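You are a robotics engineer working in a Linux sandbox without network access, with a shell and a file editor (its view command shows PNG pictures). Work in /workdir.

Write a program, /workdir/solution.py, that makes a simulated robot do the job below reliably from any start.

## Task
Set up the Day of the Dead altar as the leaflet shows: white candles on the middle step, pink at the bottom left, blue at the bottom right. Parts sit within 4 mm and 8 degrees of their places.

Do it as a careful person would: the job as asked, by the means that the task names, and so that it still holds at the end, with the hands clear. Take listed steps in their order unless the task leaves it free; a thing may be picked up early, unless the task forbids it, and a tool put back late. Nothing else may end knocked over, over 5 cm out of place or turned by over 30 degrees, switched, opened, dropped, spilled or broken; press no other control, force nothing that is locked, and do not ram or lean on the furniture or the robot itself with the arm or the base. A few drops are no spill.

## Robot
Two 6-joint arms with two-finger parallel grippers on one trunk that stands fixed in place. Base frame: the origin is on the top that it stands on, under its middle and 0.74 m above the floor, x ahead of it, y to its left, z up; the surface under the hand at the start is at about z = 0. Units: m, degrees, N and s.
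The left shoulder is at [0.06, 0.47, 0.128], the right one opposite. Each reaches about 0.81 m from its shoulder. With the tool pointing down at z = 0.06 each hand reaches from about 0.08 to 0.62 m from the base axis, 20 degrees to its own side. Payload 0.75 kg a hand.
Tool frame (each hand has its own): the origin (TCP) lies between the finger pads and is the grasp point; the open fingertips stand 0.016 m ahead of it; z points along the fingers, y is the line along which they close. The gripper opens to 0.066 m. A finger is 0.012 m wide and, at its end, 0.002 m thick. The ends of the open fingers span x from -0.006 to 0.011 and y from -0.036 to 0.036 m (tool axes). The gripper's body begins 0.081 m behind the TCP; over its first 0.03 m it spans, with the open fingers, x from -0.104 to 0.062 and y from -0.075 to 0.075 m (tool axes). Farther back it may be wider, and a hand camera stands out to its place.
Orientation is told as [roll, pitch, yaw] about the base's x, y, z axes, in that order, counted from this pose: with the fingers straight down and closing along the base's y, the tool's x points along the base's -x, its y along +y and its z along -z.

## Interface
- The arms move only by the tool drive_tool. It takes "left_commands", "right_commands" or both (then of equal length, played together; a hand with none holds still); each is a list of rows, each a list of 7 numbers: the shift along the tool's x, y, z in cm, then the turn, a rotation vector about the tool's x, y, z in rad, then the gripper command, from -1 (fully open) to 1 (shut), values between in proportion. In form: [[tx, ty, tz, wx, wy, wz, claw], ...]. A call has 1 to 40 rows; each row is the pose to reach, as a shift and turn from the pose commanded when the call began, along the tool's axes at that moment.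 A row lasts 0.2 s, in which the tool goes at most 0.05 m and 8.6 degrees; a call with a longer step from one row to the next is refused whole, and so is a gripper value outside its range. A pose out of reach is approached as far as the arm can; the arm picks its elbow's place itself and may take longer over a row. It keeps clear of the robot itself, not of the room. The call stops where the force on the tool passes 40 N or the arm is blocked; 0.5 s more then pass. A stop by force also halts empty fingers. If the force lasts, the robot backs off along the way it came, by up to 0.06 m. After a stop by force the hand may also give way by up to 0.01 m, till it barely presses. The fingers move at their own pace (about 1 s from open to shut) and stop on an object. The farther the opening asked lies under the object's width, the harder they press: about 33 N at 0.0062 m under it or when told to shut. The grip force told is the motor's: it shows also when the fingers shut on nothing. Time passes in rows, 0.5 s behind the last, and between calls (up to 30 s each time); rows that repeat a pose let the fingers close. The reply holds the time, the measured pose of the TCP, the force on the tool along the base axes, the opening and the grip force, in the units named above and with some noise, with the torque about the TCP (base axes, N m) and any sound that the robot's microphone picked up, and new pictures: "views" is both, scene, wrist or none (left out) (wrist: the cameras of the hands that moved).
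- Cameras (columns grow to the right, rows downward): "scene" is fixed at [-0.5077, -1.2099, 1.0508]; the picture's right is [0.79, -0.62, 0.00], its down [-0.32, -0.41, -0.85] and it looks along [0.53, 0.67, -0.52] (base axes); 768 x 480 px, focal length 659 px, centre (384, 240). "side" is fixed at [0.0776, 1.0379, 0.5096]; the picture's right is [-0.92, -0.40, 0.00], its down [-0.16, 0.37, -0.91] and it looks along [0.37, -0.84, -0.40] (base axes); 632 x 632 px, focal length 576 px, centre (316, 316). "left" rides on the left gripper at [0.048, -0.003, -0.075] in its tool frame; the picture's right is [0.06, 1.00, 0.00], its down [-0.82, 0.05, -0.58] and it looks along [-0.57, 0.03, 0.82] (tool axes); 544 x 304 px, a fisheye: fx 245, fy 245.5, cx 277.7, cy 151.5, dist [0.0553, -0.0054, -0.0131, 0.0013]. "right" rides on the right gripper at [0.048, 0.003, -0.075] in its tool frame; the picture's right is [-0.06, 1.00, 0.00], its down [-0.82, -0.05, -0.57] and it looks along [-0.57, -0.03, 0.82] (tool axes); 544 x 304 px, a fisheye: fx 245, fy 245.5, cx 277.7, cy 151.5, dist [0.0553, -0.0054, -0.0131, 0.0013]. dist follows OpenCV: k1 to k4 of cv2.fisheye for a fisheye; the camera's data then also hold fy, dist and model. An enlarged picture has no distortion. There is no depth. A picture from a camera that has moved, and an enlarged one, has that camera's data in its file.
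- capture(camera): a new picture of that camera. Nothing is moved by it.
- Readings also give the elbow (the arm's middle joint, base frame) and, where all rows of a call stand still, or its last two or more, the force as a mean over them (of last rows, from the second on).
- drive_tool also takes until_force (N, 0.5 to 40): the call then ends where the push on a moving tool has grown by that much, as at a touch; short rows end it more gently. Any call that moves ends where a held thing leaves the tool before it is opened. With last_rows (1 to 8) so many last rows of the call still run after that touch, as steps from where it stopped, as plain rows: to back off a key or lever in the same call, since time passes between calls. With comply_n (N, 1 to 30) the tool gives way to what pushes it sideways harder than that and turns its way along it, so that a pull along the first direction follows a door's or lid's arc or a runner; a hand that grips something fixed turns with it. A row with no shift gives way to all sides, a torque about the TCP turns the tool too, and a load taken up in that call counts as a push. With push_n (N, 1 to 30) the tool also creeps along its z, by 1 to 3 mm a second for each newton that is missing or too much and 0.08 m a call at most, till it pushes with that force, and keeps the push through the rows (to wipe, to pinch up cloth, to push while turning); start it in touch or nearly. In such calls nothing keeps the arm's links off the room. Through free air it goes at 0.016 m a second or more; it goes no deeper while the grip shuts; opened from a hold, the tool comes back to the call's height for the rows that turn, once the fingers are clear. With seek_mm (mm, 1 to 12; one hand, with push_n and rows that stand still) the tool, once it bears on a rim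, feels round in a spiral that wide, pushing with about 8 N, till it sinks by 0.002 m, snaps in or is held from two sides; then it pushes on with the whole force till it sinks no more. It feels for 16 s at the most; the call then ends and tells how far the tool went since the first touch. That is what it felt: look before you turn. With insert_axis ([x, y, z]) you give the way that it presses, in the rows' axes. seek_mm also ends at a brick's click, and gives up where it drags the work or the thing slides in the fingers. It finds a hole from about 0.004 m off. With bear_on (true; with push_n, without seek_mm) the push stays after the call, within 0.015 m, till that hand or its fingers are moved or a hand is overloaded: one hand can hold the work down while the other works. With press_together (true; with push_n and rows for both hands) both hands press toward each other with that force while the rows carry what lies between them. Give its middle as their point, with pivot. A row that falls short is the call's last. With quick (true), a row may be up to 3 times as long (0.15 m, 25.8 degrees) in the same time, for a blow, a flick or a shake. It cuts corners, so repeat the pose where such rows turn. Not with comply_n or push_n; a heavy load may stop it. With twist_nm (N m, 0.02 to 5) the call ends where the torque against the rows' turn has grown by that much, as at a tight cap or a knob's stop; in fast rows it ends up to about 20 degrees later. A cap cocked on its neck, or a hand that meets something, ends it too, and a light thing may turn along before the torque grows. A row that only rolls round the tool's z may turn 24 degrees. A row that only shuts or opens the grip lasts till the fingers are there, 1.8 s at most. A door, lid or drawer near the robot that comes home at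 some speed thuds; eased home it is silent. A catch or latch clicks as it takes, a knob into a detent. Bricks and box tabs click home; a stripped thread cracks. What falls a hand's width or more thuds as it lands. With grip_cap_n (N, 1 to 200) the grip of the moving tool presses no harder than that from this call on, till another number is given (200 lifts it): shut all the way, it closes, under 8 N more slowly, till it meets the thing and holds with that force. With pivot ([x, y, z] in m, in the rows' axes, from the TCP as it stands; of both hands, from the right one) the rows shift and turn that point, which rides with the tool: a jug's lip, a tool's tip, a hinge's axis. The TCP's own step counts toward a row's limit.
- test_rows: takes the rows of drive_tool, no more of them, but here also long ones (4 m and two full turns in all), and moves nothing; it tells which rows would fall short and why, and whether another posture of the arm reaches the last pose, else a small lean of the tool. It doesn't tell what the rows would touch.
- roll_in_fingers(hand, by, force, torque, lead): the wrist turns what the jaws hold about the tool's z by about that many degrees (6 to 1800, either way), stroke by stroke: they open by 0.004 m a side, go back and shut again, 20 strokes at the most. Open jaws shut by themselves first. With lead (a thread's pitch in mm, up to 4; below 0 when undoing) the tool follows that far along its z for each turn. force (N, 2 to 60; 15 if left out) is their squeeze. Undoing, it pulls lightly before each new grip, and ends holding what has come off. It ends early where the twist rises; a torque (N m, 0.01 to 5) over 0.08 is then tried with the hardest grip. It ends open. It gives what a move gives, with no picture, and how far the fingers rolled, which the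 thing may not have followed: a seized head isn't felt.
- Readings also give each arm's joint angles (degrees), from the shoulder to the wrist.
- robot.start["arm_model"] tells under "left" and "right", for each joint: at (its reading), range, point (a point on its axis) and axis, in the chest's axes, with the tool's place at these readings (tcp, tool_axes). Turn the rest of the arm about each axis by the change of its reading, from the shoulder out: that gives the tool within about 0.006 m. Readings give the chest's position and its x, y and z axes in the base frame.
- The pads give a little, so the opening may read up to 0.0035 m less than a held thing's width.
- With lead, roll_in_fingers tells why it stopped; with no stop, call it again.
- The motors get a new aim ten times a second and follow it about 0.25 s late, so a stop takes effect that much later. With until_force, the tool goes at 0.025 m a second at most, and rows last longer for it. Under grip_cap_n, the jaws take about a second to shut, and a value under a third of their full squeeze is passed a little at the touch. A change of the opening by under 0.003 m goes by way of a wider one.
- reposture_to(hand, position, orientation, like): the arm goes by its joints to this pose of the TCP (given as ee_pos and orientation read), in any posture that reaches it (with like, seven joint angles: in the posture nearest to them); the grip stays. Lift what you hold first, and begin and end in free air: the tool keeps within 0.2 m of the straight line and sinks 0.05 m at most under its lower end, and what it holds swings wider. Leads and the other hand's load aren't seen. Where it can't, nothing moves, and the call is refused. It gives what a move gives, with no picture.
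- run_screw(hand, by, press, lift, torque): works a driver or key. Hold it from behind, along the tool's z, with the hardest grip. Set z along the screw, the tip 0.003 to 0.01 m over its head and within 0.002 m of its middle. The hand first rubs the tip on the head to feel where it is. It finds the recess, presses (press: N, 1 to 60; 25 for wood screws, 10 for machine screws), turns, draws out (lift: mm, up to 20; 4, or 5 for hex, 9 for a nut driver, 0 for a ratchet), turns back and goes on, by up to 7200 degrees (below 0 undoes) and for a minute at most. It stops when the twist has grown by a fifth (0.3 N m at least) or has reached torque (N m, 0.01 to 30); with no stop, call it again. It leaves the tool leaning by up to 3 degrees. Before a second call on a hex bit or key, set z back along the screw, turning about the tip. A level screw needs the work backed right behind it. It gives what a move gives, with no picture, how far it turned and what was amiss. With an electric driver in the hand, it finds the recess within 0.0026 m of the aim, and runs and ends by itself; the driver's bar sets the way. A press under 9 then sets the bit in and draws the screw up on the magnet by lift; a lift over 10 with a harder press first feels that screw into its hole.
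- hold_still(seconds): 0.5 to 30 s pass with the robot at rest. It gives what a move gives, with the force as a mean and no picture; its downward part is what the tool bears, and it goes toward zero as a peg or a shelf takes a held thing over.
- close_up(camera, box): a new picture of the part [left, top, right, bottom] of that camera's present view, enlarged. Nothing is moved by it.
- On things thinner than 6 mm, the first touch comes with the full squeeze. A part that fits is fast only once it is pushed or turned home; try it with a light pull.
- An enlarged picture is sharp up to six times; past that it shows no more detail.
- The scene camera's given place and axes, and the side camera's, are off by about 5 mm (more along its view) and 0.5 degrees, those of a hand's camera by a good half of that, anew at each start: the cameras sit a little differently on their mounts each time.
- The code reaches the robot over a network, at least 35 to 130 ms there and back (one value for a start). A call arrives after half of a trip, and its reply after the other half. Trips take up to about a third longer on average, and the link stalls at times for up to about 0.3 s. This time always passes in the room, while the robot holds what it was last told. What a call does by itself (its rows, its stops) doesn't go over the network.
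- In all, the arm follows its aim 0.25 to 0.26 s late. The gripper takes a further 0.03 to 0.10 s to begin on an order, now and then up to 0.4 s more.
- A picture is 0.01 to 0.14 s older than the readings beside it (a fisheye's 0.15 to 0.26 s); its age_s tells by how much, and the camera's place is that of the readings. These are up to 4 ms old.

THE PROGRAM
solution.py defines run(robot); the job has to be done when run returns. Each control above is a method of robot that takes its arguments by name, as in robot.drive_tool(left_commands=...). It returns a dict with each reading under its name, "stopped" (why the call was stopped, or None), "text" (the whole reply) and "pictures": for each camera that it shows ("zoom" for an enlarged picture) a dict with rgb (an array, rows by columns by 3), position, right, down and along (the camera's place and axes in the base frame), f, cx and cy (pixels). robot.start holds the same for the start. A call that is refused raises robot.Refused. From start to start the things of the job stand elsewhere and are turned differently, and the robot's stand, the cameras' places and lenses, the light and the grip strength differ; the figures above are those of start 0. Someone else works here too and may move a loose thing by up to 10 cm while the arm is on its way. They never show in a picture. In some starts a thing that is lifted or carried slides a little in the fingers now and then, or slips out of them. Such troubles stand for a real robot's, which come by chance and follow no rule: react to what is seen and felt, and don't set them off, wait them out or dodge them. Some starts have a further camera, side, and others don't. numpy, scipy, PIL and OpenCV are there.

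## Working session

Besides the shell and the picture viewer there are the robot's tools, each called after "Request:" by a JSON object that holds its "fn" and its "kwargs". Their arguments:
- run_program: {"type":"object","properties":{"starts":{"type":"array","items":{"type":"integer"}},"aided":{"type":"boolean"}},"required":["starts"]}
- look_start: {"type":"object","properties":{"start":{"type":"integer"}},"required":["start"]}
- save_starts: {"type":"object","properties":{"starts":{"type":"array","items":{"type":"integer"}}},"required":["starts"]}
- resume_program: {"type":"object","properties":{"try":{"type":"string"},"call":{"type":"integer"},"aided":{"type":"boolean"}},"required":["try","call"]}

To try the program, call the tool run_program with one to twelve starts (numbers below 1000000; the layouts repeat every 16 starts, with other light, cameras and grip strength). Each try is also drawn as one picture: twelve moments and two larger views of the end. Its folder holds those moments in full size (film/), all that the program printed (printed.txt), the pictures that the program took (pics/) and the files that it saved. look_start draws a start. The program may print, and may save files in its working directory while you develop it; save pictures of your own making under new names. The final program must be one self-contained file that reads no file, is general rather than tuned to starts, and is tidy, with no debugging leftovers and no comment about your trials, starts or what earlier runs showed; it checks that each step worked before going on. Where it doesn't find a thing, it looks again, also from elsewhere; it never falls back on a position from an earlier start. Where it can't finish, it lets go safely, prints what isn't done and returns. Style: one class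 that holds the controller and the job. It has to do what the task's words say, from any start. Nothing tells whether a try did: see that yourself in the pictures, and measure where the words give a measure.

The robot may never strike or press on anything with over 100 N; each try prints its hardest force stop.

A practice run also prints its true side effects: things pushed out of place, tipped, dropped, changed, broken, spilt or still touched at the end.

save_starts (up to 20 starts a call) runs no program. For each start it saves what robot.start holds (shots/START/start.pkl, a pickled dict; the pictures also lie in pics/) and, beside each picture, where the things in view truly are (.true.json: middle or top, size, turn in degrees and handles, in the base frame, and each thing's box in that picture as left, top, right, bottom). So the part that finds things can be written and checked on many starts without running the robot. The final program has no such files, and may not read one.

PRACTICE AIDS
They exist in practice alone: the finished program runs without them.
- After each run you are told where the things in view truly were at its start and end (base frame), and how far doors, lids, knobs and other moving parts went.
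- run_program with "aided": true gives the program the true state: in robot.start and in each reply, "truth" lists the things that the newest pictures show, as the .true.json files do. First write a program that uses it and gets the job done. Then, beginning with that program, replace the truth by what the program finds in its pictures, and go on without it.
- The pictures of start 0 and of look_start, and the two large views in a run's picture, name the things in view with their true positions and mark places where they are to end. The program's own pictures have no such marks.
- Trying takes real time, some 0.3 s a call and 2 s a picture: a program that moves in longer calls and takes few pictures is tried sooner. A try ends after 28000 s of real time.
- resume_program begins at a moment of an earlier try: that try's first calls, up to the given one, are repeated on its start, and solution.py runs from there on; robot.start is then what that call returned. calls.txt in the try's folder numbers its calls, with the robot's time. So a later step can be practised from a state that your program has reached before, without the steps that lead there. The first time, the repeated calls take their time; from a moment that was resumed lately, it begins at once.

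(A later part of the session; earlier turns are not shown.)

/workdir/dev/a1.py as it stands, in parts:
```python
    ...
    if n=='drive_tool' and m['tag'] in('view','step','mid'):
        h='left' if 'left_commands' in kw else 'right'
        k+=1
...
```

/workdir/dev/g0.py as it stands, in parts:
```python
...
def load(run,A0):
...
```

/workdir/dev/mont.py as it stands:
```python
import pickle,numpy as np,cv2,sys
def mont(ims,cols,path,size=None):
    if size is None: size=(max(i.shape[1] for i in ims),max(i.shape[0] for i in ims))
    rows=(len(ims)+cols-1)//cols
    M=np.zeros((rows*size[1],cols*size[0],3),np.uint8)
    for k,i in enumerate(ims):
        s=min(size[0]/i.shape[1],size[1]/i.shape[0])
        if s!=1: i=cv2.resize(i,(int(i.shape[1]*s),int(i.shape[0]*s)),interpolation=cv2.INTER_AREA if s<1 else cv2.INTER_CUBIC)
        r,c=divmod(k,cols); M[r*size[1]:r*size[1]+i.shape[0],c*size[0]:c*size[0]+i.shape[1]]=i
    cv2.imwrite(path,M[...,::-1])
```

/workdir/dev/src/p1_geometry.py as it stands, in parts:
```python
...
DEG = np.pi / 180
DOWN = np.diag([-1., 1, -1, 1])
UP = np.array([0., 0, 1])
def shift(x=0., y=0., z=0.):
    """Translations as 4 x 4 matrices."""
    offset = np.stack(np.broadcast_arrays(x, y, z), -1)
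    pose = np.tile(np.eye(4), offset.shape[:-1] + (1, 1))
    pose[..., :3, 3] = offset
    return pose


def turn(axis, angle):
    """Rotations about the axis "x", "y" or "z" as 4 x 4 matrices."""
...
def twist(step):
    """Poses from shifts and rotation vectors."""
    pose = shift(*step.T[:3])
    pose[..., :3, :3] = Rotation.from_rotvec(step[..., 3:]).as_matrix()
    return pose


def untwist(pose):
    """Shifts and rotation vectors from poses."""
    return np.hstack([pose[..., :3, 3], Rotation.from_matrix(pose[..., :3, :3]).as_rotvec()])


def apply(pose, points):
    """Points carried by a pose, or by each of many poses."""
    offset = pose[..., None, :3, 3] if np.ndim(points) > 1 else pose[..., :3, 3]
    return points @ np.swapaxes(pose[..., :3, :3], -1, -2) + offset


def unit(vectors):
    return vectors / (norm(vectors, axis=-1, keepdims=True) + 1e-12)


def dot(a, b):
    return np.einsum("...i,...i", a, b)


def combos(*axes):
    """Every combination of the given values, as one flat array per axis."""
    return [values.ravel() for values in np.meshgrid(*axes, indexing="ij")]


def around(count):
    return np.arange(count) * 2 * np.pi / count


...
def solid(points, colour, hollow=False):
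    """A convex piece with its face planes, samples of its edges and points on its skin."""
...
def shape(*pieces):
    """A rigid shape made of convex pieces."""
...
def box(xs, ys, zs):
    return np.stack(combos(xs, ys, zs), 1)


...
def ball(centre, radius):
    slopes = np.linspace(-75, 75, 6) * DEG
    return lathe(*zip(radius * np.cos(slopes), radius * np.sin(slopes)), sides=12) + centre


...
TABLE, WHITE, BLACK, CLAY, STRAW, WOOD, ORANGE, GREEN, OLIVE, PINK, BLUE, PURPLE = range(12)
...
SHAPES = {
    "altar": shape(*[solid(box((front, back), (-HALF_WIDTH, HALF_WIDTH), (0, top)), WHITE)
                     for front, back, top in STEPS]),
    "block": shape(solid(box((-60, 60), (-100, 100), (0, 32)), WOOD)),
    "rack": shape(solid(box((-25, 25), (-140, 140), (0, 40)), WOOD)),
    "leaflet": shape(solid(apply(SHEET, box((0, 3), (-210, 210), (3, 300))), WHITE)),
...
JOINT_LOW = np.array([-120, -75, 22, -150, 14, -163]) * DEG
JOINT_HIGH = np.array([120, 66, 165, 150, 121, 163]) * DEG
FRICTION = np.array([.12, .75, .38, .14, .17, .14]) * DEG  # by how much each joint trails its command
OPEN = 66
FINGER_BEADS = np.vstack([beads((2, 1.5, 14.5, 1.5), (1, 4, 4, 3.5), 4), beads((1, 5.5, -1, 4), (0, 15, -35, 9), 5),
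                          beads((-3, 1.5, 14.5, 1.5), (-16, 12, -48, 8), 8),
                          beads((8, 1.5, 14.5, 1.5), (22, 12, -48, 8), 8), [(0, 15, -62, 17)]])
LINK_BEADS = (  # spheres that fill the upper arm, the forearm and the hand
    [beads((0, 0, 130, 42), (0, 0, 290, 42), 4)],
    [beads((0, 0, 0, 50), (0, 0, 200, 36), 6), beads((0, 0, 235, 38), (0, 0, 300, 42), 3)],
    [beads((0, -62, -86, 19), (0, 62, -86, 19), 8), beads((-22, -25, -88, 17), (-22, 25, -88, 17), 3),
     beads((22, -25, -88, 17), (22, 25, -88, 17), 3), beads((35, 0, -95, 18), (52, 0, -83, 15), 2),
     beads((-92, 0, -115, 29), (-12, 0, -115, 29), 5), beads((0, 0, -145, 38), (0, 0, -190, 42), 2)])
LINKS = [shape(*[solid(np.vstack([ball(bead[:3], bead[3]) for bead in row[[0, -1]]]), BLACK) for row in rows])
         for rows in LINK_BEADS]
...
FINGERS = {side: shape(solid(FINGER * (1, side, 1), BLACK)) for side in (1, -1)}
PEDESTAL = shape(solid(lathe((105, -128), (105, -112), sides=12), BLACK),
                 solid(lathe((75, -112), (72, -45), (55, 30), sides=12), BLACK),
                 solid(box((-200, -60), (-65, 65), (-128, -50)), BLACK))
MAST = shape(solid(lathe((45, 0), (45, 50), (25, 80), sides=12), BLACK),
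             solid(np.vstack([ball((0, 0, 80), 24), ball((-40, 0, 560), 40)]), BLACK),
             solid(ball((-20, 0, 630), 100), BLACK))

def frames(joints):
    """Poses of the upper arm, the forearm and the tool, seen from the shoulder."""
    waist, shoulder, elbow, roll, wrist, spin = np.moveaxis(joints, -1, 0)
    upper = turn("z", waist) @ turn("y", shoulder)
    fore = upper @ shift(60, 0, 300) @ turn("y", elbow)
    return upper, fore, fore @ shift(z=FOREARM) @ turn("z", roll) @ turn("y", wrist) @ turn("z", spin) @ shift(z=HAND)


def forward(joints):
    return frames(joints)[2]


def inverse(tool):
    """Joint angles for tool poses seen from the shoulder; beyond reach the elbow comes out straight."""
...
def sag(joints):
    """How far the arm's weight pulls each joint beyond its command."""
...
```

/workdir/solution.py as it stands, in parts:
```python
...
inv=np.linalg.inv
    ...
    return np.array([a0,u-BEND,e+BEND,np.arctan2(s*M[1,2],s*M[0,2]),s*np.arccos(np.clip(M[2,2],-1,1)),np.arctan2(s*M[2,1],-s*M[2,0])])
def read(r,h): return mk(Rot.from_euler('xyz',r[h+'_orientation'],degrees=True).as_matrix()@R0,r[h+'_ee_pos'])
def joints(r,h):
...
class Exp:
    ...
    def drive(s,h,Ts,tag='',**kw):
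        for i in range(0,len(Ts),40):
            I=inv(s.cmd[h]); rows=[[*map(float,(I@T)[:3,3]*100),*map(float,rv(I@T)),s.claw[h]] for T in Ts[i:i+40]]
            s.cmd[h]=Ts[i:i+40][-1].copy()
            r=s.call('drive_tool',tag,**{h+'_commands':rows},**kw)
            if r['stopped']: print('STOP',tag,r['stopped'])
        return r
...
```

View /tmp/a.png

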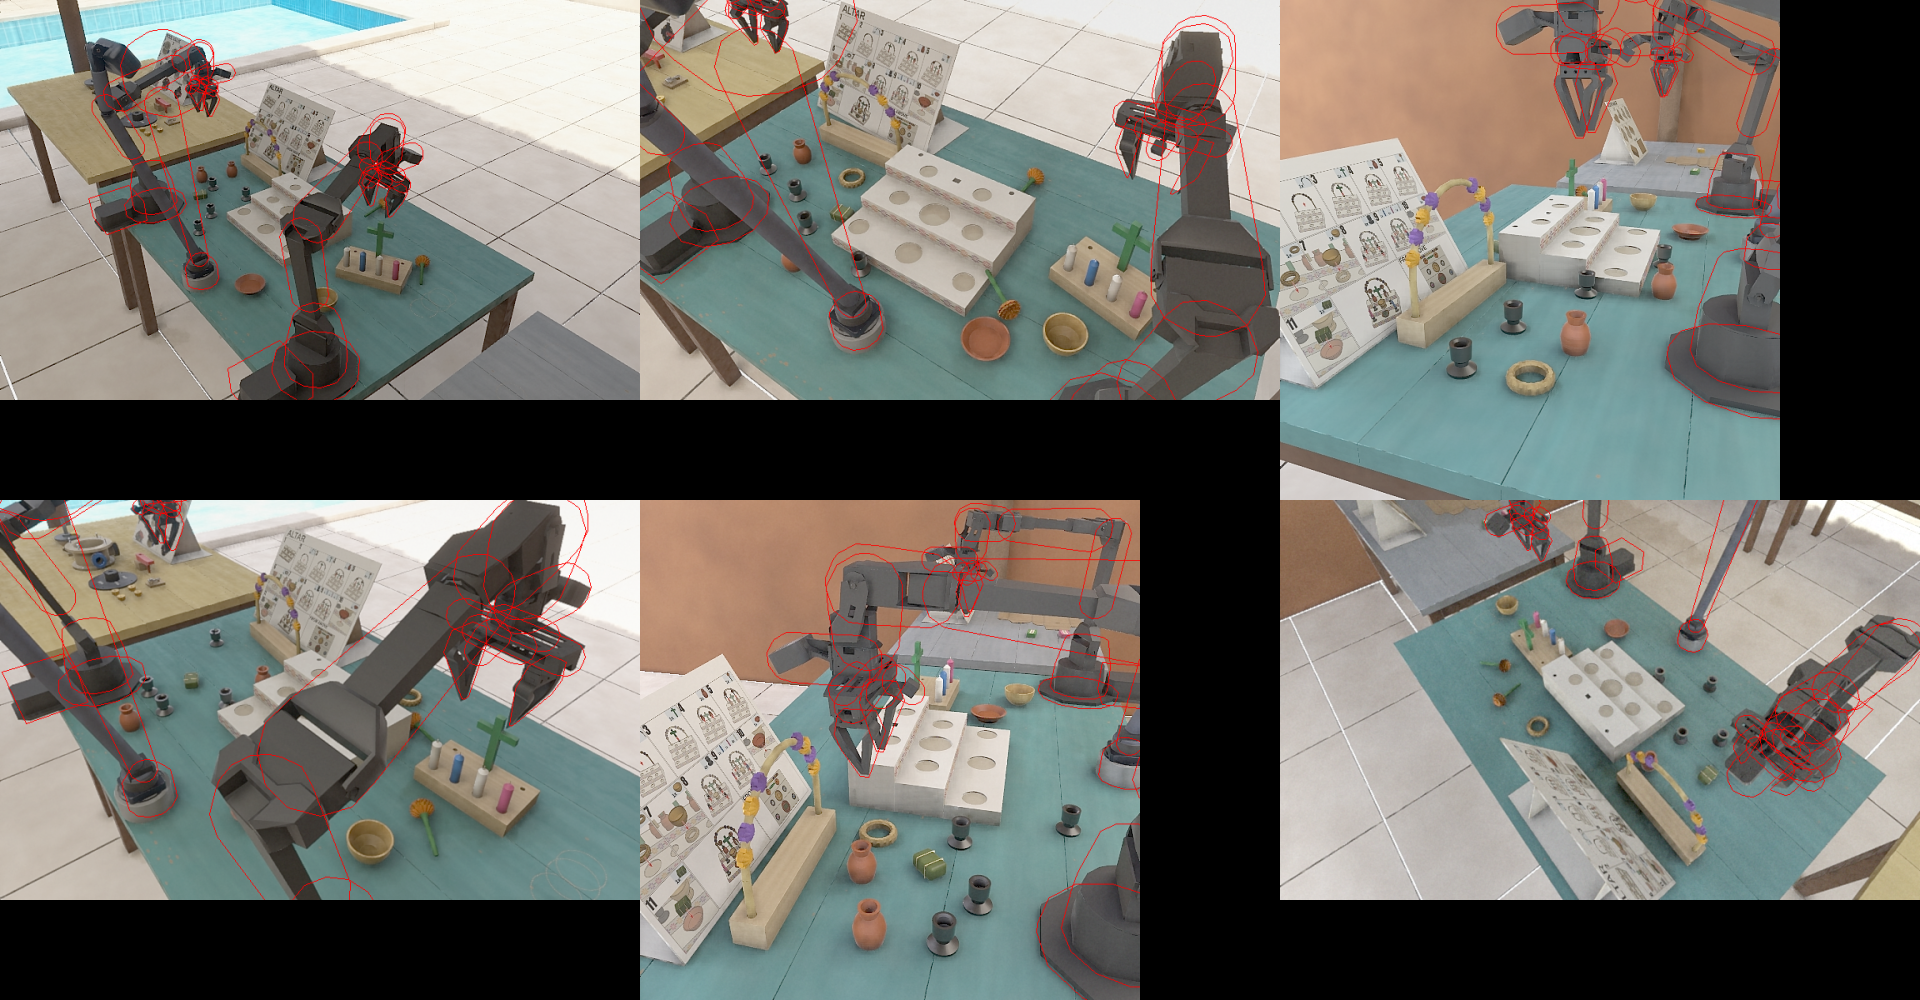

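```bash
cd /workdir/dev && python - <<'E'
import pickle,numpy as np
p=pickle.load(open('/workdir/shots/0/start.pkl','rb'))['pictures']['scene']
for n,(u,v) in dict(foot=(238,318),mid=(185,225),knee=(130,135),top=(113,58),head0=(135,55),head1=(168,75),head2=(158,90)).items():
    d=p['right']*(u-p['cx'])/p['f']+p['down']*(v-p['cy'])/p['f']+p['along']; o=p['position']; print(n,((o-d*o[1]/d[1])*1000).round())
E
```

```text
foot [-8.  0. 59.]
mid [-95.   0. 349.]
knee [-167.    0.  571.]
top [-168.    0.  717.]
head0 [-129.    0.  715.]
head1 [-75.   0. 669.]
head2 [-99.   0. 644.]
```

```bash
cd /workdir/dev/src && python - <<'E'
s=open('p1_geometry.py').read()
s=s.replace('''             solid(np.vstack([ball((0, 0, 80), 24), ball((-40, 0, 560), 40)]), BLACK),
             solid(ball((-20, 0, 630), 100), BLACK))''','''             solid(np.vstack([ball((-10, 0, 80), 26), ball((-170, 0, 580), 32)]), BLACK),
             solid(ball((-135, 0, 670), 85), BLACK))''').replace("box((-200, -60), (-65, 65), (-128, -50))","box((-200, -60), (-50, 50), (-128, -50))")
open('p1_geometry.py','w').write(s)
E
cat > p2_vision.py <<'E'
# ------------------------------------------------------------------ pictures

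GAZE = 13 * DEG  # angle between the fingers and the middle of the hand camera's free view
WIDE, NEAR = (.18, 0, .84, .5), (.28, 0, .74, .5)  # parts of a hand camera's picture


def thing(kind, pose, form=None):
    return Record(kind=kind, pose=pose, shape=form or SHAPES[kind], placed=False)


def project(view, points):
    """Pixel places and depths of points."""
    local = apply(inv(view.pose), points)
    return local[..., :2] / np.maximum(local[..., 2:], 1) * view.focal + view.centre, local[..., 2]


def rays(view, pixels):
    return unit(np.c_[(pixels - view.centre) / view.focal, np.ones(len(pixels))]) @ view.pose[:3, :3].T


def cast(things, eye, directions):
    """Distance along each ray to the first thing that it meets, and that thing's colour."""
    depth, colour = np.full(len(directions), np.inf), np.full(len(directions), TABLE)
    for item in things:
        origin, local = apply(inv(item.pose), eye), directions @ item.pose[:3, :3]
        offsets = item.shape.centres - origin
        close = dot(offsets, offsets) - np.maximum(local @ offsets.T, 0) ** 2 < item.shape.radii ** 2
        for index in np.flatnonzero(close.any(0)):
            piece, rows = item.shape.pieces[index], np.flatnonzero(close[:, index])
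            rate = local[rows] @ piece.planes[:, :3].T + 1e-12
            reach = -(piece.planes[:, :3] @ origin + piece.planes[:, 3]) / rate
            enter = np.where(rate < 0, reach, -np.inf).max(1)
            hit = (enter > 0) & (enter < np.minimum(np.where(rate > 0, reach, np.inf).min(1), depth[rows]))
            depth[rows[hit]], colour[rows[hit]] = enter[hit], piece.colour
    return depth, colour


E
cat > p3_motion.py <<'E'
# ------------------------------------------------------------------ the job

SAFE = 25  # clearance kept on the way from one place to another
TRAVEL = np.array([450, 450, 350, 130, 180, 90])  # roughly how far the hand goes for a radian of each joint


class AltarSetter:
    """Finds the parts, plans the arms' moves and sets the altar up in the leaflet's order."""

    def __init__(self, robot):
        self.robot = robot
        self.random = np.random.default_rng(0)
        self.cameras = {name: Record(lens=picture, pose=self.camera_pose(picture), white=np.ones(3))
                        for name, picture in robot.start["pictures"].items()}
        self.arms = [Record(name=name, side=side, shoulder=shift(60, 470 * side, 128), base=shift(60, 470 * side, 128),
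                            offsets=np.zeros(6), opening=OPEN, held=None, sightings=[])
                     for name, side in (("left", 1), ("right", -1))]
        self.read(robot.start)
        for arm in self.arms:
            arm.mount = arm.given_mount = inv(self.tool(arm)) @ self.cameras[arm.name].pose
        self.things = []
        self.views = []
        self.floor = 280

    # -------------------------------------------------------------- the robot's state

    @staticmethod
    def camera_pose(picture):
        axes = np.stack([picture["right"], picture["down"], picture["along"]], 1)
        return twist(np.r_[np.multiply(picture["position"], 1000), Rotation.from_matrix(axes).as_rotvec()])

    def read(self, reply):
        for arm in self.arms:
            rotation = Rotation.from_euler("xyz", reply[arm.name + "_orientation"], degrees=True)
            pose = twist(np.r_[np.multiply(reply[arm.name + "_ee_pos"], 1000), rotation.as_rotvec()]) @ DOWN
            arm.reading = inverse(inv(arm.shoulder) @ pose)
            arm.width = reply[arm.name + "_width"] * 1000
            if arm.held:
                arm.held.pose = self.tool(arm) @ arm.grip

    def other(self, arm):
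        return self.arms[arm is self.arms[0]]

    @staticmethod
    def joints(arm):
        return arm.reading + arm.offsets

    def tool(self, arm):
        return arm.base @ forward(self.joints(arm))

    @staticmethod
    def reach(arm, tools):
        """Joint angles for tool poses, and whether the arm can take them."""
        joints = inverse(inv(arm.base) @ tools)
        return joints, ((joints > JOINT_LOW) & (joints < JOINT_HIGH)).all(-1)

    @staticmethod
    def links(arm, joints, width):
        poses = [arm.base @ pose for pose in frames(joints)]
        return ([thing("link", pose, form) for pose, form in zip(poses, LINKS)]
                + [thing("finger", poses[2] @ shift(y=side * width / 2), form) for side, form in FINGERS.items()])

    def stand(self):
        drift = np.mean([arm.base[:3, 3] - arm.shoulder[:3, 3] for arm in self.arms], 0)
        return [thing("mast", shift(*drift), MAST)] + [thing("pedestal", arm.base, PEDESTAL) for arm in self.arms]

    # -------------------------------------------------------------- moving

    def obstacles(self, arm, ignored=()):
        """The skins of all that the arm must not touch, ready for distance queries."""
        other = self.other(arm)
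        body = self.stand() + self.links(other, self.joints(other), other.width)
        skins = [apply(item.pose, item.shape.skin) for item in self.things
                 if not any(item is spared for spared in (arm.held, *ignored))]
        return cKDTree(np.vstack(skins + [apply(item.pose, item.shape.skin[::4]) for item in body]),
                       balanced_tree=False, compact_nodes=False)

    def clearance(self, arm, joints, obstacles, opening, load=None):
        """The least distance from the arm, and from the points of its load, to anything else."""
        if not len(joints):
            return np.zeros(0)
        fingers = FINGER_BEADS + (0, opening / 2, 0, 0)
        carried = [] if load is None else [np.c_[load, np.full(len(load), 2)]]
        groups = [np.vstack(rows) for rows in (*LINK_BEADS[:2], LINK_BEADS[2] + [fingers, fingers * (1, -1, 1, 1)] + carried)]
        upper, fore, hand = [apply(arm.base @ pose, group[:, :3]) for pose, group in zip(frames(joints), groups)]
        centres, radii = np.concatenate([upper, fore, hand], 1), np.vstack(groups)[:, 3]
        gaps = centres[..., 2] - self.floor
        for chosen in (radii < 10, radii >= 10):
            nearest = obstacles.query(centres[:, chosen], distance_upper_bound=radii[chosen].max() + SAFE + 15)[0]
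            gaps[:, chosen] = np.minimum(gaps[:, chosen], nearest)
        own = norm(hand[:, :, None] - upper[:, None], axis=-1).min(2) - groups[2][:, 3] - radii[0]
        return np.minimum(np.minimum((gaps - radii).min(1), own.min(1)), SAFE + 15)

    @staticmethod
    def load(part, grip):
        """A few well spread points of a part, in the tool's frame."""
        points = np.vstack([part.shape.corners, part.shape.skin[::5]])
        chosen, gaps = [], np.full(len(points), np.inf)
        for _ in range(50):
            chosen.append(points[gaps.argmax()])
            gaps = np.minimum(gaps, norm(points - chosen[-1], axis=1))
        return apply(grip, np.array(chosen))

    def route(self, arm, goal):
        """Joint angles by way of which the arm gets to the goal without coming near anything."""
        obstacles = self.obstacles(arm)
        load = self.load(arm.held, arm.grip) if arm.held else None
        opening = arm.width if arm.held else arm.opening
        ends = np.array([arm.aim + arm.offsets, goal])
        margins = self.clearance(arm, ends, obstacles, opening, load)

        def clear(start, end, safe):
            path = np.linspace(start, end, int(norm((end - start) * TRAVEL) / 12) + 2)
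            wanted = (margins - 2 + norm((path[:, None] - ends) * TRAVEL, axis=2) * safe / 150).min(1)
            return (self.clearance(arm, path, obstacles, opening, load) > np.minimum(wanted, safe)).all()

        if clear(*ends, SAFE):
            return ends
        for count, safe in ((60, SAFE), (200, SAFE), (400, SAFE / 3)):
            lifts = np.vstack([np.outer([15, 40, 80, 140], UP), self.random.normal((0, 0, 50), 45, (count // 6, 3))])
            raised = self.reach(arm, shift(*lifts.T)[:, None] @ arm.base @ forward(ends))[0].reshape(-1, 6)
            strewn = np.linspace(*ends, count) + self.random.normal((0, -20, 0, 0, 0, 0), 22, (count, 6)) * DEG
            nodes = np.clip(np.vstack([raised, strewn]), JOINT_LOW, JOINT_HIGH)
            nodes = np.vstack([ends, nodes[self.clearance(arm, nodes, obstacles, opening, load) > safe / 2]])
            cost = norm((nodes[:, None] - nodes) * TRAVEL, axis=2) + 40
            checked = set()
            for _ in range(3 * count):
                lengths, before = dijkstra(cost, indices=1, return_predecessors=True)
                if np.isinf(lengths[0]):
                    break
                chain = [0]
                while chain[-1] != 1:
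                    chain.append(before[chain[-1]])
                for a, b in zip(chain, chain[1:]):
                    if (a, b) not in checked and not clear(nodes[a], nodes[b], safe):
                        cost[a, b] = cost[b, a] = np.inf
                        break
                    checked.add((a, b))
                else:
                    return nodes[chain]
        raise RuntimeError("no free way for the %s arm" % arm.name)

    def anchor(self, arm):
        """Commands the pose that the hand has, so that the commanded pose is known again."""
        arm.aim, arm.lead = arm.reading, np.zeros(6)
        arm.command = arm.reading - sag(arm.reading)
        pose = arm.shoulder @ forward(arm.command) @ DOWN
        angles = Rotation.from_matrix(pose[:3, :3]).as_euler("xyz", degrees=True)
        self.read(self.robot.reposture_to(hand=arm.name, position=(pose[:3, 3] / 1000).tolist(),
                                          orientation=angles.tolist()))

    def drive(self, arm, commands, **options):
        """Sends joint commands as rows."""
        for first in range(0, len(commands), 40):
            chunk = np.array(commands[first:first + 40])
            steps = untwist(inv(forward(arm.command)) @ forward(chunk))
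            rows = np.c_[steps[:, :3] / 10, steps[:, 3:], np.full(len(steps), 1 - 2 * arm.opening / OPEN)]
            reply = self.robot.drive_tool(**{arm.name + "_commands": rows.tolist()}, **options)
            arm.command = chunk[-1]
            self.read(reply)
            if reply["stopped"]:
                raise RuntimeError("the %s arm stopped: %s" % (arm.name, reply["stopped"]))

    def follow(self, arm, path, rest=2):
        """Takes the arm through joint angles, commanding ahead of them by its sag and friction."""
        commands = []
        for aim in path - arm.offsets:
            arm.lead = np.clip(arm.lead + 8 * (aim - arm.aim), -FRICTION, FRICTION)
            arm.aim = aim
            commands.append(aim - sag(aim) + arm.lead)
        self.drive(arm, commands + commands[-1:] * rest)

    def travel(self, arm, goal):
        """Goes to joint angles by a free way, slowing down at each bend."""
        path, stops = [], self.route(arm, goal)
        for start, end in zip(stops, stops[1:]):
            poses = forward(np.linspace(start, end, 11))
            steps = untwist(inv(poses[:-1]) @ poses[1:])
            rows = max(norm(steps[:, :3], axis=1).max() / 42, norm(steps[:, 3:], axis=1).max() / (7 * DEG),
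                       np.abs(end - start).max() / (80 * DEG))
            ease = (1 - np.cos(np.linspace(0, np.pi, int(rows * 16) + 4)[1:])) / 2
            path.append(start + np.outer(ease, end - start))
        self.follow(arm, np.vstack(path))

    def glide(self, arm, goal, pace=10, rest=2):
        """Takes the tool straight to a pose, by about pace millimetres a row."""
        start = arm.base @ forward(arm.aim + arm.offsets)
        step = untwist(inv(start) @ goal)
        rows = int(max(norm(step[:3]) / pace, norm(step[3:]) / (3 * DEG))) + 2
        ease = (1 - np.cos(np.linspace(0, np.pi, rows + 1)[1:])) / 2
        self.follow(arm, self.reach(arm, start @ twist(np.outer(ease, step)))[0], rest)

E
cat > /workdir/dev/x1.py <<'E'
    def viewpoints(self, arm, target, distances, slopes=(0, 12, 24, 36, 48)):
        azimuth, slope, roll, distance = combos(around(12), np.array(slopes) * DEG, around(8), distances)
        sight = shift(*target) @ turn("z", azimuth) @ turn("y", slope) @ turn("z", roll) @ DOWN @ shift(z=-distance)
        joints, able = self.reach(arm, sight @ turn("y", GAZE) @ shift(*-arm.mount[:3, 3]))
        able[able] = self.clearance(arm, joints[able], self.obstacles(arm), OPEN) > SAFE
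        return joints[able], slope[able], distance[able]

    def work(self):
        for arm in self.arms:
            self.anchor(arm)
            self.glide(arm, shift(z=max(0, 340 - self.tool(arm)[2, 3])) @ self.tool(arm), 20)
        home = lambda arm: np.array([10 * arm.side, -45, 90, 0, 100, 0]) * DEG
        for arm in self.arms:
            self.travel(arm, home(arm))
        for name in self.cameras:
            if name in ('scene', 'side'):
                self.robot.capture(camera=name)
                c = self.cameras[name]; p = c.lens; H, W = p['rgb'].shape[:2]
                uv, z = project(Record(pose=c.pose, focal=p['f'], centre=np.array([p['cx'], p['cy']])), box((100, 560), (-200, 340), (0, 90)))
                self.robot.close_up(camera=name, box=np.r_[np.maximum(uv.min(0), 0), np.minimum(uv.max(0), (W, H))].astype(int).tolist())
        for arm in self.arms:
            for x, y in ((330, 20), (120, 60), (100, 280), (300, 520), (330, 290), (560, 480), (620, 250), (620, 20)):
                q, slope, dist = self.viewpoints(arm, (x, y * arm.side, 0), (410, 460, 520, 600))
                cost = slope * 700 + dist + .4 * norm((q - self.joints(arm)) * TRAVEL, axis=1) + 60 * abs(q[:, 3])
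                self.travel(arm, q[cost.argmin()])
                self.robot.close_up(camera=arm.name, box=[98, 0, 457, 152])
            done = [self.joints(arm)]
            q, slope, dist = self.viewpoints(arm, (330, 60, 50), (370, 420))
            q = q[abs(q[:, 3]) < 1.6]
            for _ in range(4):
                done.append(q[norm((q[:, None] - done) * TRAVEL, axis=2).min(1).argmax()])
                self.travel(arm, done[-1])
                self.robot.close_up(camera=arm.name, box=[152, 0, 403, 152])
            self.travel(arm, home(arm))


E
cat > /workdir/dev/tail.py <<'E'


import pickle as _pickle, time as _time, traceback as _tb, os as _os


class _Proxy:
    def __init__(self, robot):
        self._r = robot; self.Refused = robot.Refused; self.start = robot.start
        self._f = open('log.pkl', 'wb'); self._put('start', {}, robot.start); self.n = 0; self.truth = robot.start.get('truth')

    def _put(self, name, kw, reply):
        r = dict(reply)
        if r.get('pictures'):
            r['pictures'] = {k: dict(p, rgb=cv2.imencode('.png', np.ascontiguousarray(p['rgb']), [cv2.IMWRITE_PNG_COMPRESSION, 1])[1]) for k, p in r['pictures'].items()}
        _pickle.dump((name, kw, r), self._f); self._f.flush()

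    def __getattr__(self, name):
        def call(**kw):
            try:
                r = getattr(self._r, name)(**kw)
            except self.Refused as e:
                self._put(name, kw, {'refused': str(e)}); self.n += 1
                raise
            self._put(name, kw, r); self.n += 1
            head = r['text'].split('\n')[0]
            if name == 'drive_tool' and not head.startswith('time'): print('  !!', self.n, r['text'].split('time:')[0][:400])
            return r
        return call


def run(robot):
    t = _time.time()
    try:
        AltarSetter(_Proxy(robot)).work()
    except Exception:
        print(_tb.format_exc())
    print('real %.0f cpu %.0f' % (_time.time() - t, _time.process_time()))
E
cd /workdir/dev && cat src/p1_geometry.py src/p2_vision.py src/p3_motion.py x1.py tail.py > ../solution.py
cat > fake.py <<'E'
import pickle,sys,numpy as np,time
sys.path.insert(0,'/workdir'); import solution as S
from scipy.spatial.transform import Rotation
class Fake:
    Refused=type('Refused',(Exception,),{})
    def __init__(s,i):
        s.start=pickle.load(open(f'/workdir/shots/{i}/start.pkl','rb')); s.r=dict(s.start,pictures={}); s.T={}; s.rows=0
    def out(s,h):
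        T=s.T[h]; s.r[h+'_ee_pos']=T[:3,3]/1000; s.r[h+'_orientation']=Rotation.from_matrix((T@S.DOWN)[:3,:3]).as_euler('xyz',degrees=True); return s.r
    def reposture_to(s,hand,position,orientation):
        s.T[hand]=S.twist(np.r_[np.array(position)*1000,Rotation.from_euler('xyz',orientation,degrees=True).as_rotvec()])@S.DOWN; return s.out(hand)
    def drive_tool(s,**kw):
        h='left' if 'left_commands' in kw else 'right'; R=np.array(kw[h+'_commands']); P=S.twist(np.r_[np.zeros((1,6)),R[:,:6]*[10,10,10,1,1,1]]); d=S.untwist(S.inv(P[:-1])@P[1:])
        assert S.norm(d[:,:3],axis=1).max()<50 and S.norm(d[:,3:],axis=1).max()<.15,(S.norm(d[:,:3],axis=1).max(),S.norm(d[:,3:],axis=1).max())
        s.rows+=len(R); s.T[h]=s.T[h]@P[-1]; return s.out(h)
    def capture(s,**k): pass
    def close_up(s,camera,box):
        if camera in s.T: print(camera,s.T[camera][:3,3].round(),s.T[camera][:3,2].round(2),np.degrees(S.inverse(S.shift(-60,-470 if camera=='left' else 470,-128)@s.T[camera])).round(),s.rows)
if __name__=='__main__':
    t=time.time(); S.AltarSetter(Fake(int(sys.argv[1]))).work(); print(time.time()-t)
E
python fake.py 6
```

```text
Traceback (most recent call last):
  File "/workdir/dev/fake.py", line 20, in <module>
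    t=time.time(); S.AltarSetter(Fake(int(sys.argv[1]))).work(); print(time.time()-t)
                   ~~~~~~~~~~~~~~~~~~~~~~~~~~~~~~~~~~~~~~~~~~^^
  File "/workdir/solution.py", line 487, in work
    self.travel(arm, q[cost.argmin()])
                       ~~~~~~~~~~~^^
ValueError: attempt to get argmin of an empty sequence
```

```bash
cd /workdir/dev && python - <<'E'
s=open('src/p3_motion.py').read()
s=s.replace('''        gaps = centres[..., 2] - self.floor
''','''        gaps = centres[..., 2].copy()
        gaps[:, len(groups[0]):] -= self.floor
''')
open('src/p3_motion.py','w').write(s)
E
cat src/p1_geometry.py src/p2_vision.py src/p3_motion.py x1.py tail.py > ../solution.py; python fake.py 6
```

```text
left [296. 114. 368.] [ 0.05 -0.4  -0.91] [ -51.    5.   60.  -13.   95. -128.] 94
left [138.  83. 326.] [-0.16 -0.16 -0.97] [ -73.    6.   65.  -12.  103. -121.] 106
left [117. 260. 331.] [-0.1   0.17 -0.98] [-72. -17.  88.  -3. 120. -14.] 135
left [307. 494. 332.] [-0.03  0.22 -0.98] [ -4. -17.  89.  13. 111.  75.] 157
left [298. 296. 333.] [ 0.24 -0.08 -0.97] [-40. -18.  90.   5.  95. 157.] 189
left [536. 464. 331.] [ 0.21  0.11 -0.97] [ -4.  23.  38.   8. 107. 149.] 206
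left [525. 278. 370.] [ 0.41 -0.05 -0.91] [-25.  26.  27.   8. 104. 142.] 218
left [510. 157. 353.] [ 0.43 -0.41 -0.81] [-32.  20.  46.  -7.  79. 160.] 231
left [222. 159. 364.] [ 0.24 -0.41 -0.88] [ -64.  -16.   85.    2.   83. -121.] 294
left [166.  57. 350.] [ 0.6  -0.01 -0.8 ] [-92.  14.  56.  39. 107. 101.] 356
left [335.  90. 341.] [-0.05 -0.23 -0.97] [ -50.   27.   29.  -12.  115. -131.] 425
left [232. 185. 357.] [ 0.42 -0.41 -0.81] [-67. -23.  96.  13.  75. 127.] 494
right [ 295. -114.  369.] [ 0.05  0.4  -0.91] [ 51.   5.  60.  13.  95. 128.] 575
right [137. -83. 327.] [-0.16  0.16 -0.97] [ 73.   6.  65.  12. 103. 121.] 587
right [ 117. -262.  332.] [-0.1  -0.17 -0.98] [ 72. -17.  88.   3. 120.  13.] 616
right [ 301. -493.  333.] [ 0.03 -0.22 -0.97] [  5. -20.  91. -14. 108. -89.] 641
right [ 303. -291.  331.] [ 0.23  0.07 -0.97] [  40.  -16.   89.   -5.   95. -156.] 670
right [ 537. -464.  332.] [ 0.21 -0.11 -0.97] [   4.   23.   37.   -8.  108. -149.] 687
right [ 526. -277.  371.] [ 0.41  0.05 -0.91] [  25.   27.   25.   -8.  105. -142.] 699
right [ 510. -157.  354.] [ 0.43  0.41 -0.81] [  32.   20.   45.    7.   79. -160.] 712
right [263. -89. 360.] [ 0.14  0.57 -0.81] [ 57.  -5.  78.  12.  73. 130.] 779
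right [185.   3. 356.] [ 0.55  0.15 -0.82] [ 88.  25.  36. -34. 105. -88.] 843
right [387. -84. 353.] [-0.13  0.55 -0.82] [ 38.  26.  35.  32. 101. 156.] 917
right [232. -65. 363.] [ 0.42  0.41 -0.81] [  75.   -2.   74.  -17.   77. -119.] 995
0.5389025211334229
```

Request:
{"fn": "run_program", "kwargs": {"starts": [16,17,18,19], "aided": true}}

```text
start 16: the program ran to its end; ended at 233 s after 70 calls; force stops 0; side effects: none; picture: runs/008_start16/film.png
truly, at the start (base frame, m): wooden cross middle [0.46, -0.274, 0.084], turned -62.0 degrees; clay candlestick middle [0.356, 0.316, 0.022], turned 100.0 degrees; altar candle middle [0.359, -0.242, 0.052], turned -62.0 degrees; clay candlestick middle [0.117, 0.228, 0.022], turned 128.0 degrees; altar candle middle [0.405, -0.331, 0.052], turned -62.0 degrees; clay candlestick middle [0.297, 0.457, 0.022], turned -173.0 degrees; altar candle middle [0.429, -0.375, 0.052], turned -62.0 degrees; clay candlestick middle [0.199, 0.293, 0.022], turned 178.0 degrees; altar candle middle [0.382, -0.287, 0.052], turned -62.0 degrees; bud vase middle [0.293, 0.538, 0.029], turned 17.0 degrees; paper marigold middle [0.536, -0.383, 0.013], turned 163.0 degrees; bud vase middle [0.407, 0.502, 0.029], turned -172.0 degrees; paper marigold middle [0.666, -0.046, 0.014], turned 90.0 degrees; cane arch middle [0.507, 0.428, 0.117], turned -91.0 degrees; vine ring middle [0.6, 0.125, 0.008], turned 144.0 degrees; gourd bowl middle [0.212, -0.315, 0.021], turned 22.0 degrees
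truly, at the end (base frame, m): wooden cross middle [0.46, -0.274, 0.084], turned -62.0 degrees; clay candlestick middle [0.356, 0.316, 0.022], turned 100.0 degrees; altar candle middle [0.359, -0.242, 0.052], turned -62.0 degrees; clay candlestick middle [0.117, 0.228, 0.022], turned 128.0 degrees; altar candle middle [0.405, -0.331, 0.052], turned -62.0 degrees; clay candlestick middle [0.297, 0.457, 0.022], turned -173.0 degrees; altar candle middle [0.429, -0.375, 0.052], turned -62.0 degrees; clay candlestick middle [0.199, 0.293, 0.022], turned 178.0 degrees; altar candle middle [0.382, -0.287, 0.052], turned -62.0 degrees; bud vase middle [0.293, 0.538, 0.029], turned 17.0 degrees; paper marigold middle [0.536, -0.383, 0.013], turned 163.0 degrees; bud vase middle [0.407, 0.502, 0.029], turned -172.0 degrees; paper marigold middle [0.666, -0.046, 0.014], turned 90.0 degrees; cane arch middle [0.507, 0.428, 0.117], turned -91.0 degrees; vine ring middle [0.6, 0.125, 0.008], turned 144.0 degrees; gourd bowl middle [0.212, -0.315, 0.021], turned 22.0 degrees
real 136 cpu 2

start 17: the program ran to its end; ended at 236 s after 70 calls; force stops 0; side effects: none; picture: runs/008_start17/film.png
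truly, at the start (base frame, m): wooden cross middle [0.377, -0.361, 0.084], turned -103.0 degrees; clay candlestick middle [0.108, 0.091, 0.022], turned 124.0 degrees; altar candle middle [0.32, -0.272, 0.052], turned -103.0 degrees; clay candlestick middle [0.22, 0.5, 0.022], turned -151.0 degrees; altar candle middle [0.298, -0.369, 0.052], turned -103.0 degrees; clay candlestick middle [0.193, 0.366, 0.022], turned 25.0 degrees; altar candle middle [0.287, -0.418, 0.052], turned -103.0 degrees; clay candlestick middle [0.131, 0.267, 0.022], turned -70.0 degrees; altar candle middle [0.309, -0.32, 0.052], turned -103.0 degrees; bud vase middle [0.041, 0.214, 0.029], turned -98.0 degrees; paper marigold middle [0.51, -0.081, 0.014], turned 84.0 degrees; bud vase middle [0.3, 0.456, 0.029], turned -33.0 degrees; paper marigold middle [0.197, -0.186, 0.027], turned 140.0 degrees; cane arch middle [0.412, 0.345, 0.117], turned -89.0 degrees; vine ring middle [0.309, 0.297, 0.008], turned 109.0 degrees; gourd bowl middle [0.179, -0.329, 0.021], turned 28.0 degrees
truly, at the end (base frame, m): wooden cross middle [0.377, -0.361, 0.084], turned -103.0 degrees; clay candlestick middle [0.108, 0.091, 0.022], turned 124.0 degrees; altar candle middle [0.32, -0.272, 0.052], turned -103.0 degrees; clay candlestick middle [0.22, 0.5, 0.022], turned -151.0 degrees; altar candle middle [0.298, -0.369, 0.052], turned -103.0 degrees; clay candlestick middle [0.193, 0.366, 0.022], turned 25.0 degrees; altar candle middle [0.287, -0.418, 0.052], turned -103.0 degrees; clay candlestick middle [0.131, 0.267, 0.022], turned -70.0 degrees; altar candle middle [0.309, -0.32, 0.052], turned -103.0 degrees; bud vase middle [0.041, 0.214, 0.029], turned -98.0 degrees; paper marigold middle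 [0.51, -0.081, 0.014], turned 84.0 degrees; bud vase middle [0.3, 0.456, 0.029], turned -33.0 degrees; paper marigold middle [0.197, -0.186, 0.027], turned 140.0 degrees; cane arch middle [0.412, 0.345, 0.117], turned -89.0 degrees; vine ring middle [0.309, 0.297, 0.008], turned 109.0 degrees; gourd bowl middle [0.179, -0.329, 0.021], turned 28.0 degrees
real 138 cpu 2

start 18: the program ran to its end; ended at 237 s after 70 calls; force stops 0; side effects: none; picture: runs/008_start18/film.png
truly, at the start (base frame, m): wooden cross middle [0.436, -0.225, 0.084], turned -96.0 degrees; clay candlestick middle [0.214, 0.284, 0.022], turned 3.0 degrees; altar candle middle [0.369, -0.142, 0.052], turned -96.0 degrees; clay candlestick middle [0.238, 0.353, 0.022], turned -23.0 degrees; altar candle middle [0.359, -0.242, 0.052], turned -96.0 degrees; clay candlestick middle [0.312, 0.321, 0.022], turned 145.0 degrees; altar candle middle [0.353, -0.291, 0.052], turned -96.0 degrees; clay candlestick middle [0.354, 0.577, 0.022], turned -152.0 degrees; altar candle middle [0.364, -0.192, 0.052], turned -96.0 degrees; bud vase middle [0.217, 0.536, 0.029], turned -39.0 degrees; paper marigold middle [0.681, -0.277, 0.014], turned 29.0 degrees; bud vase middle [0.349, 0.447, 0.029], turned -23.0 degrees; paper marigold middle [0.604, -0.12, 0.013], turned -16.0 degrees; cane arch middle [0.517, 0.442, 0.117], turned -92.0 degrees; vine ring middle [0.603, -0.001, 0.008], turned 13.0 degrees; gourd bowl middle [0.403, -0.479, 0.021], turned -24.0 degrees
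truly, at the end (base frame, m): wooden cross middle [0.436, -0.225, 0.084], turned -96.0 degrees; clay candlestick middle [0.214, 0.284, 0.022], turned 3.0 degrees; altar candle middle [0.369, -0.142, 0.052], turned -96.0 degrees; clay candlestick middle [0.238, 0.353, 0.022], turned -23.0 degrees; altar candle middle [0.359, -0.242, 0.052], turned -96.0 degrees; clay candlestick middle [0.312, 0.321, 0.022], turned 145.0 degrees; altar candle middle [0.353, -0.291, 0.052], turned -96.0 degrees; clay candlestick middle [0.354, 0.577, 0.022], turned -152.0 degrees; altar candle middle [0.364, -0.192, 0.052], turned -96.0 degrees; bud vase middle [0.217, 0.536, 0.029], turned -39.0 degrees; paper marigold middle [0.681, -0.277, 0.014], turned 29.0 degrees; bud vase middle [0.349, 0.447, 0.029], turned -23.0 degrees; paper marigold middle [0.604, -0.12, 0.013], turned -16.0 degrees; cane arch middle [0.517, 0.442, 0.117], turned -92.0 degrees; vine ring middle [0.603, -0.001, 0.008], turned 13.0 degrees; gourd bowl middle [0.403, -0.479, 0.021], turned -24.0 degrees
real 135 cpu 2

start 19: the program ran to its end; ended at 241 s after 70 calls; force stops 0; side effects: none; picture: runs/008_start19/film.png
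truly, at the start (base frame, m): wooden cross middle [0.449, -0.184, 0.084], turned -87.0 degrees; clay candlestick middle [0.112, 0.04, 0.022], turned -152.0 degrees; altar candle middle [0.371, -0.112, 0.052], turned -87.0 degrees; clay candlestick middle [0.311, 0.436, 0.022], turned 54.0 degrees; altar candle middle [0.376, -0.212, 0.052], turned -87.0 degrees; clay candlestick middle [0.049, 0.172, 0.022], turned 107.0 degrees; altar candle middle [0.378, -0.262, 0.052], turned -87.0 degrees; clay candlestick middle [0.139, 0.58, 0.022], turned -44.0 degrees; altar candle middle [0.373, -0.162, 0.052], turned -87.0 degrees; bud vase middle [0.275, 0.33, 0.029], turned 118.0 degrees; paper marigold middle [0.177, -0.279, 0.014], turned -135.0 degrees; bud vase middle [0.489, 0.268, 0.029], turned 168.0 degrees; paper marigold middle [0.303, -0.351, 0.013], turned -115.0 degrees; cane arch middle [0.483, 0.45, 0.117], turned -94.0 degrees; vine ring middle [0.502, 0.17, 0.008], turned 165.0 degrees; gourd bowl middle [0.199, -0.133, 0.021], turned -88.0 degrees
truly, at the end (base frame, m): wooden cross middle [0.449, -0.184, 0.084], turned -87.0 degrees; clay candlestick middle [0.112, 0.04, 0.022], turned -152.0 degrees; altar candle middle [0.371, -0.112, 0.052], turned -87.0 degrees; clay candlestick middle [0.311, 0.436, 0.022], turned 54.0 degrees; altar candle middle [0.376, -0.212, 0.052], turned -87.0 degrees; clay candlestick middle [0.049, 0.172, 0.022], turned 107.0 degrees; altar candle middle [0.378, -0.262, 0.052], turned -87.0 degrees; clay candlestick middle [0.139, 0.58, 0.022], turned -44.0 degrees; altar candle middle [0.373, -0.162, 0.052], turned -87.0 degrees; bud vase middle [0.275, 0.33, 0.029], turned 118.0 degrees; paper marigold middle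 [0.177, -0.279, 0.014], turned -135.0 degrees; bud vase middle [0.489, 0.268, 0.029], turned 168.0 degrees; paper marigold middle [0.303, -0.351, 0.013], turned -115.0 degrees; cane arch middle [0.483, 0.45, 0.117], turned -94.0 degrees; vine ring middle [0.502, 0.17, 0.008], turned 165.0 degrees; gourd bowl middle [0.199, -0.133, 0.021], turned -88.0 degrees
real 138 cpu 2
```

```bash
cd /workdir/dev && cat > lg.py <<'E'
import pickle,cv2,glob,numpy as np
from mont import mont
def path(s):
    return s if '/' in str(s) else sorted(glob.glob(f'/workdir/runs/*_start{s}'))[-1] if '_' not in str(s) else '/workdir/runs/'+s.replace('_','_start')
def load(s,decode=True):
    L=[]; f=open(path(s)+'/log.pkl','rb')
    while True:
        try: e=pickle.load(f)
        except Exception: break
        if decode:
            for p in (e[2].get('pictures') or {}).values(): p['rgb']=cv2.imdecode(p['rgb'],1)
        L.append(e)
    return L
def pics(L): return [(i,kw['camera'],list(r['pictures'].values())[0]) for i,(n,kw,r) in enumerate(L) if n in('close_up','capture') and 'pictures' in r]
E
python -c "
from lg import *
P=pics(load(18)); mont([p['rgb'] for i,c,p in P],7,'/tmp/a.png',(280,280))"
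```

```text
(no output)
```

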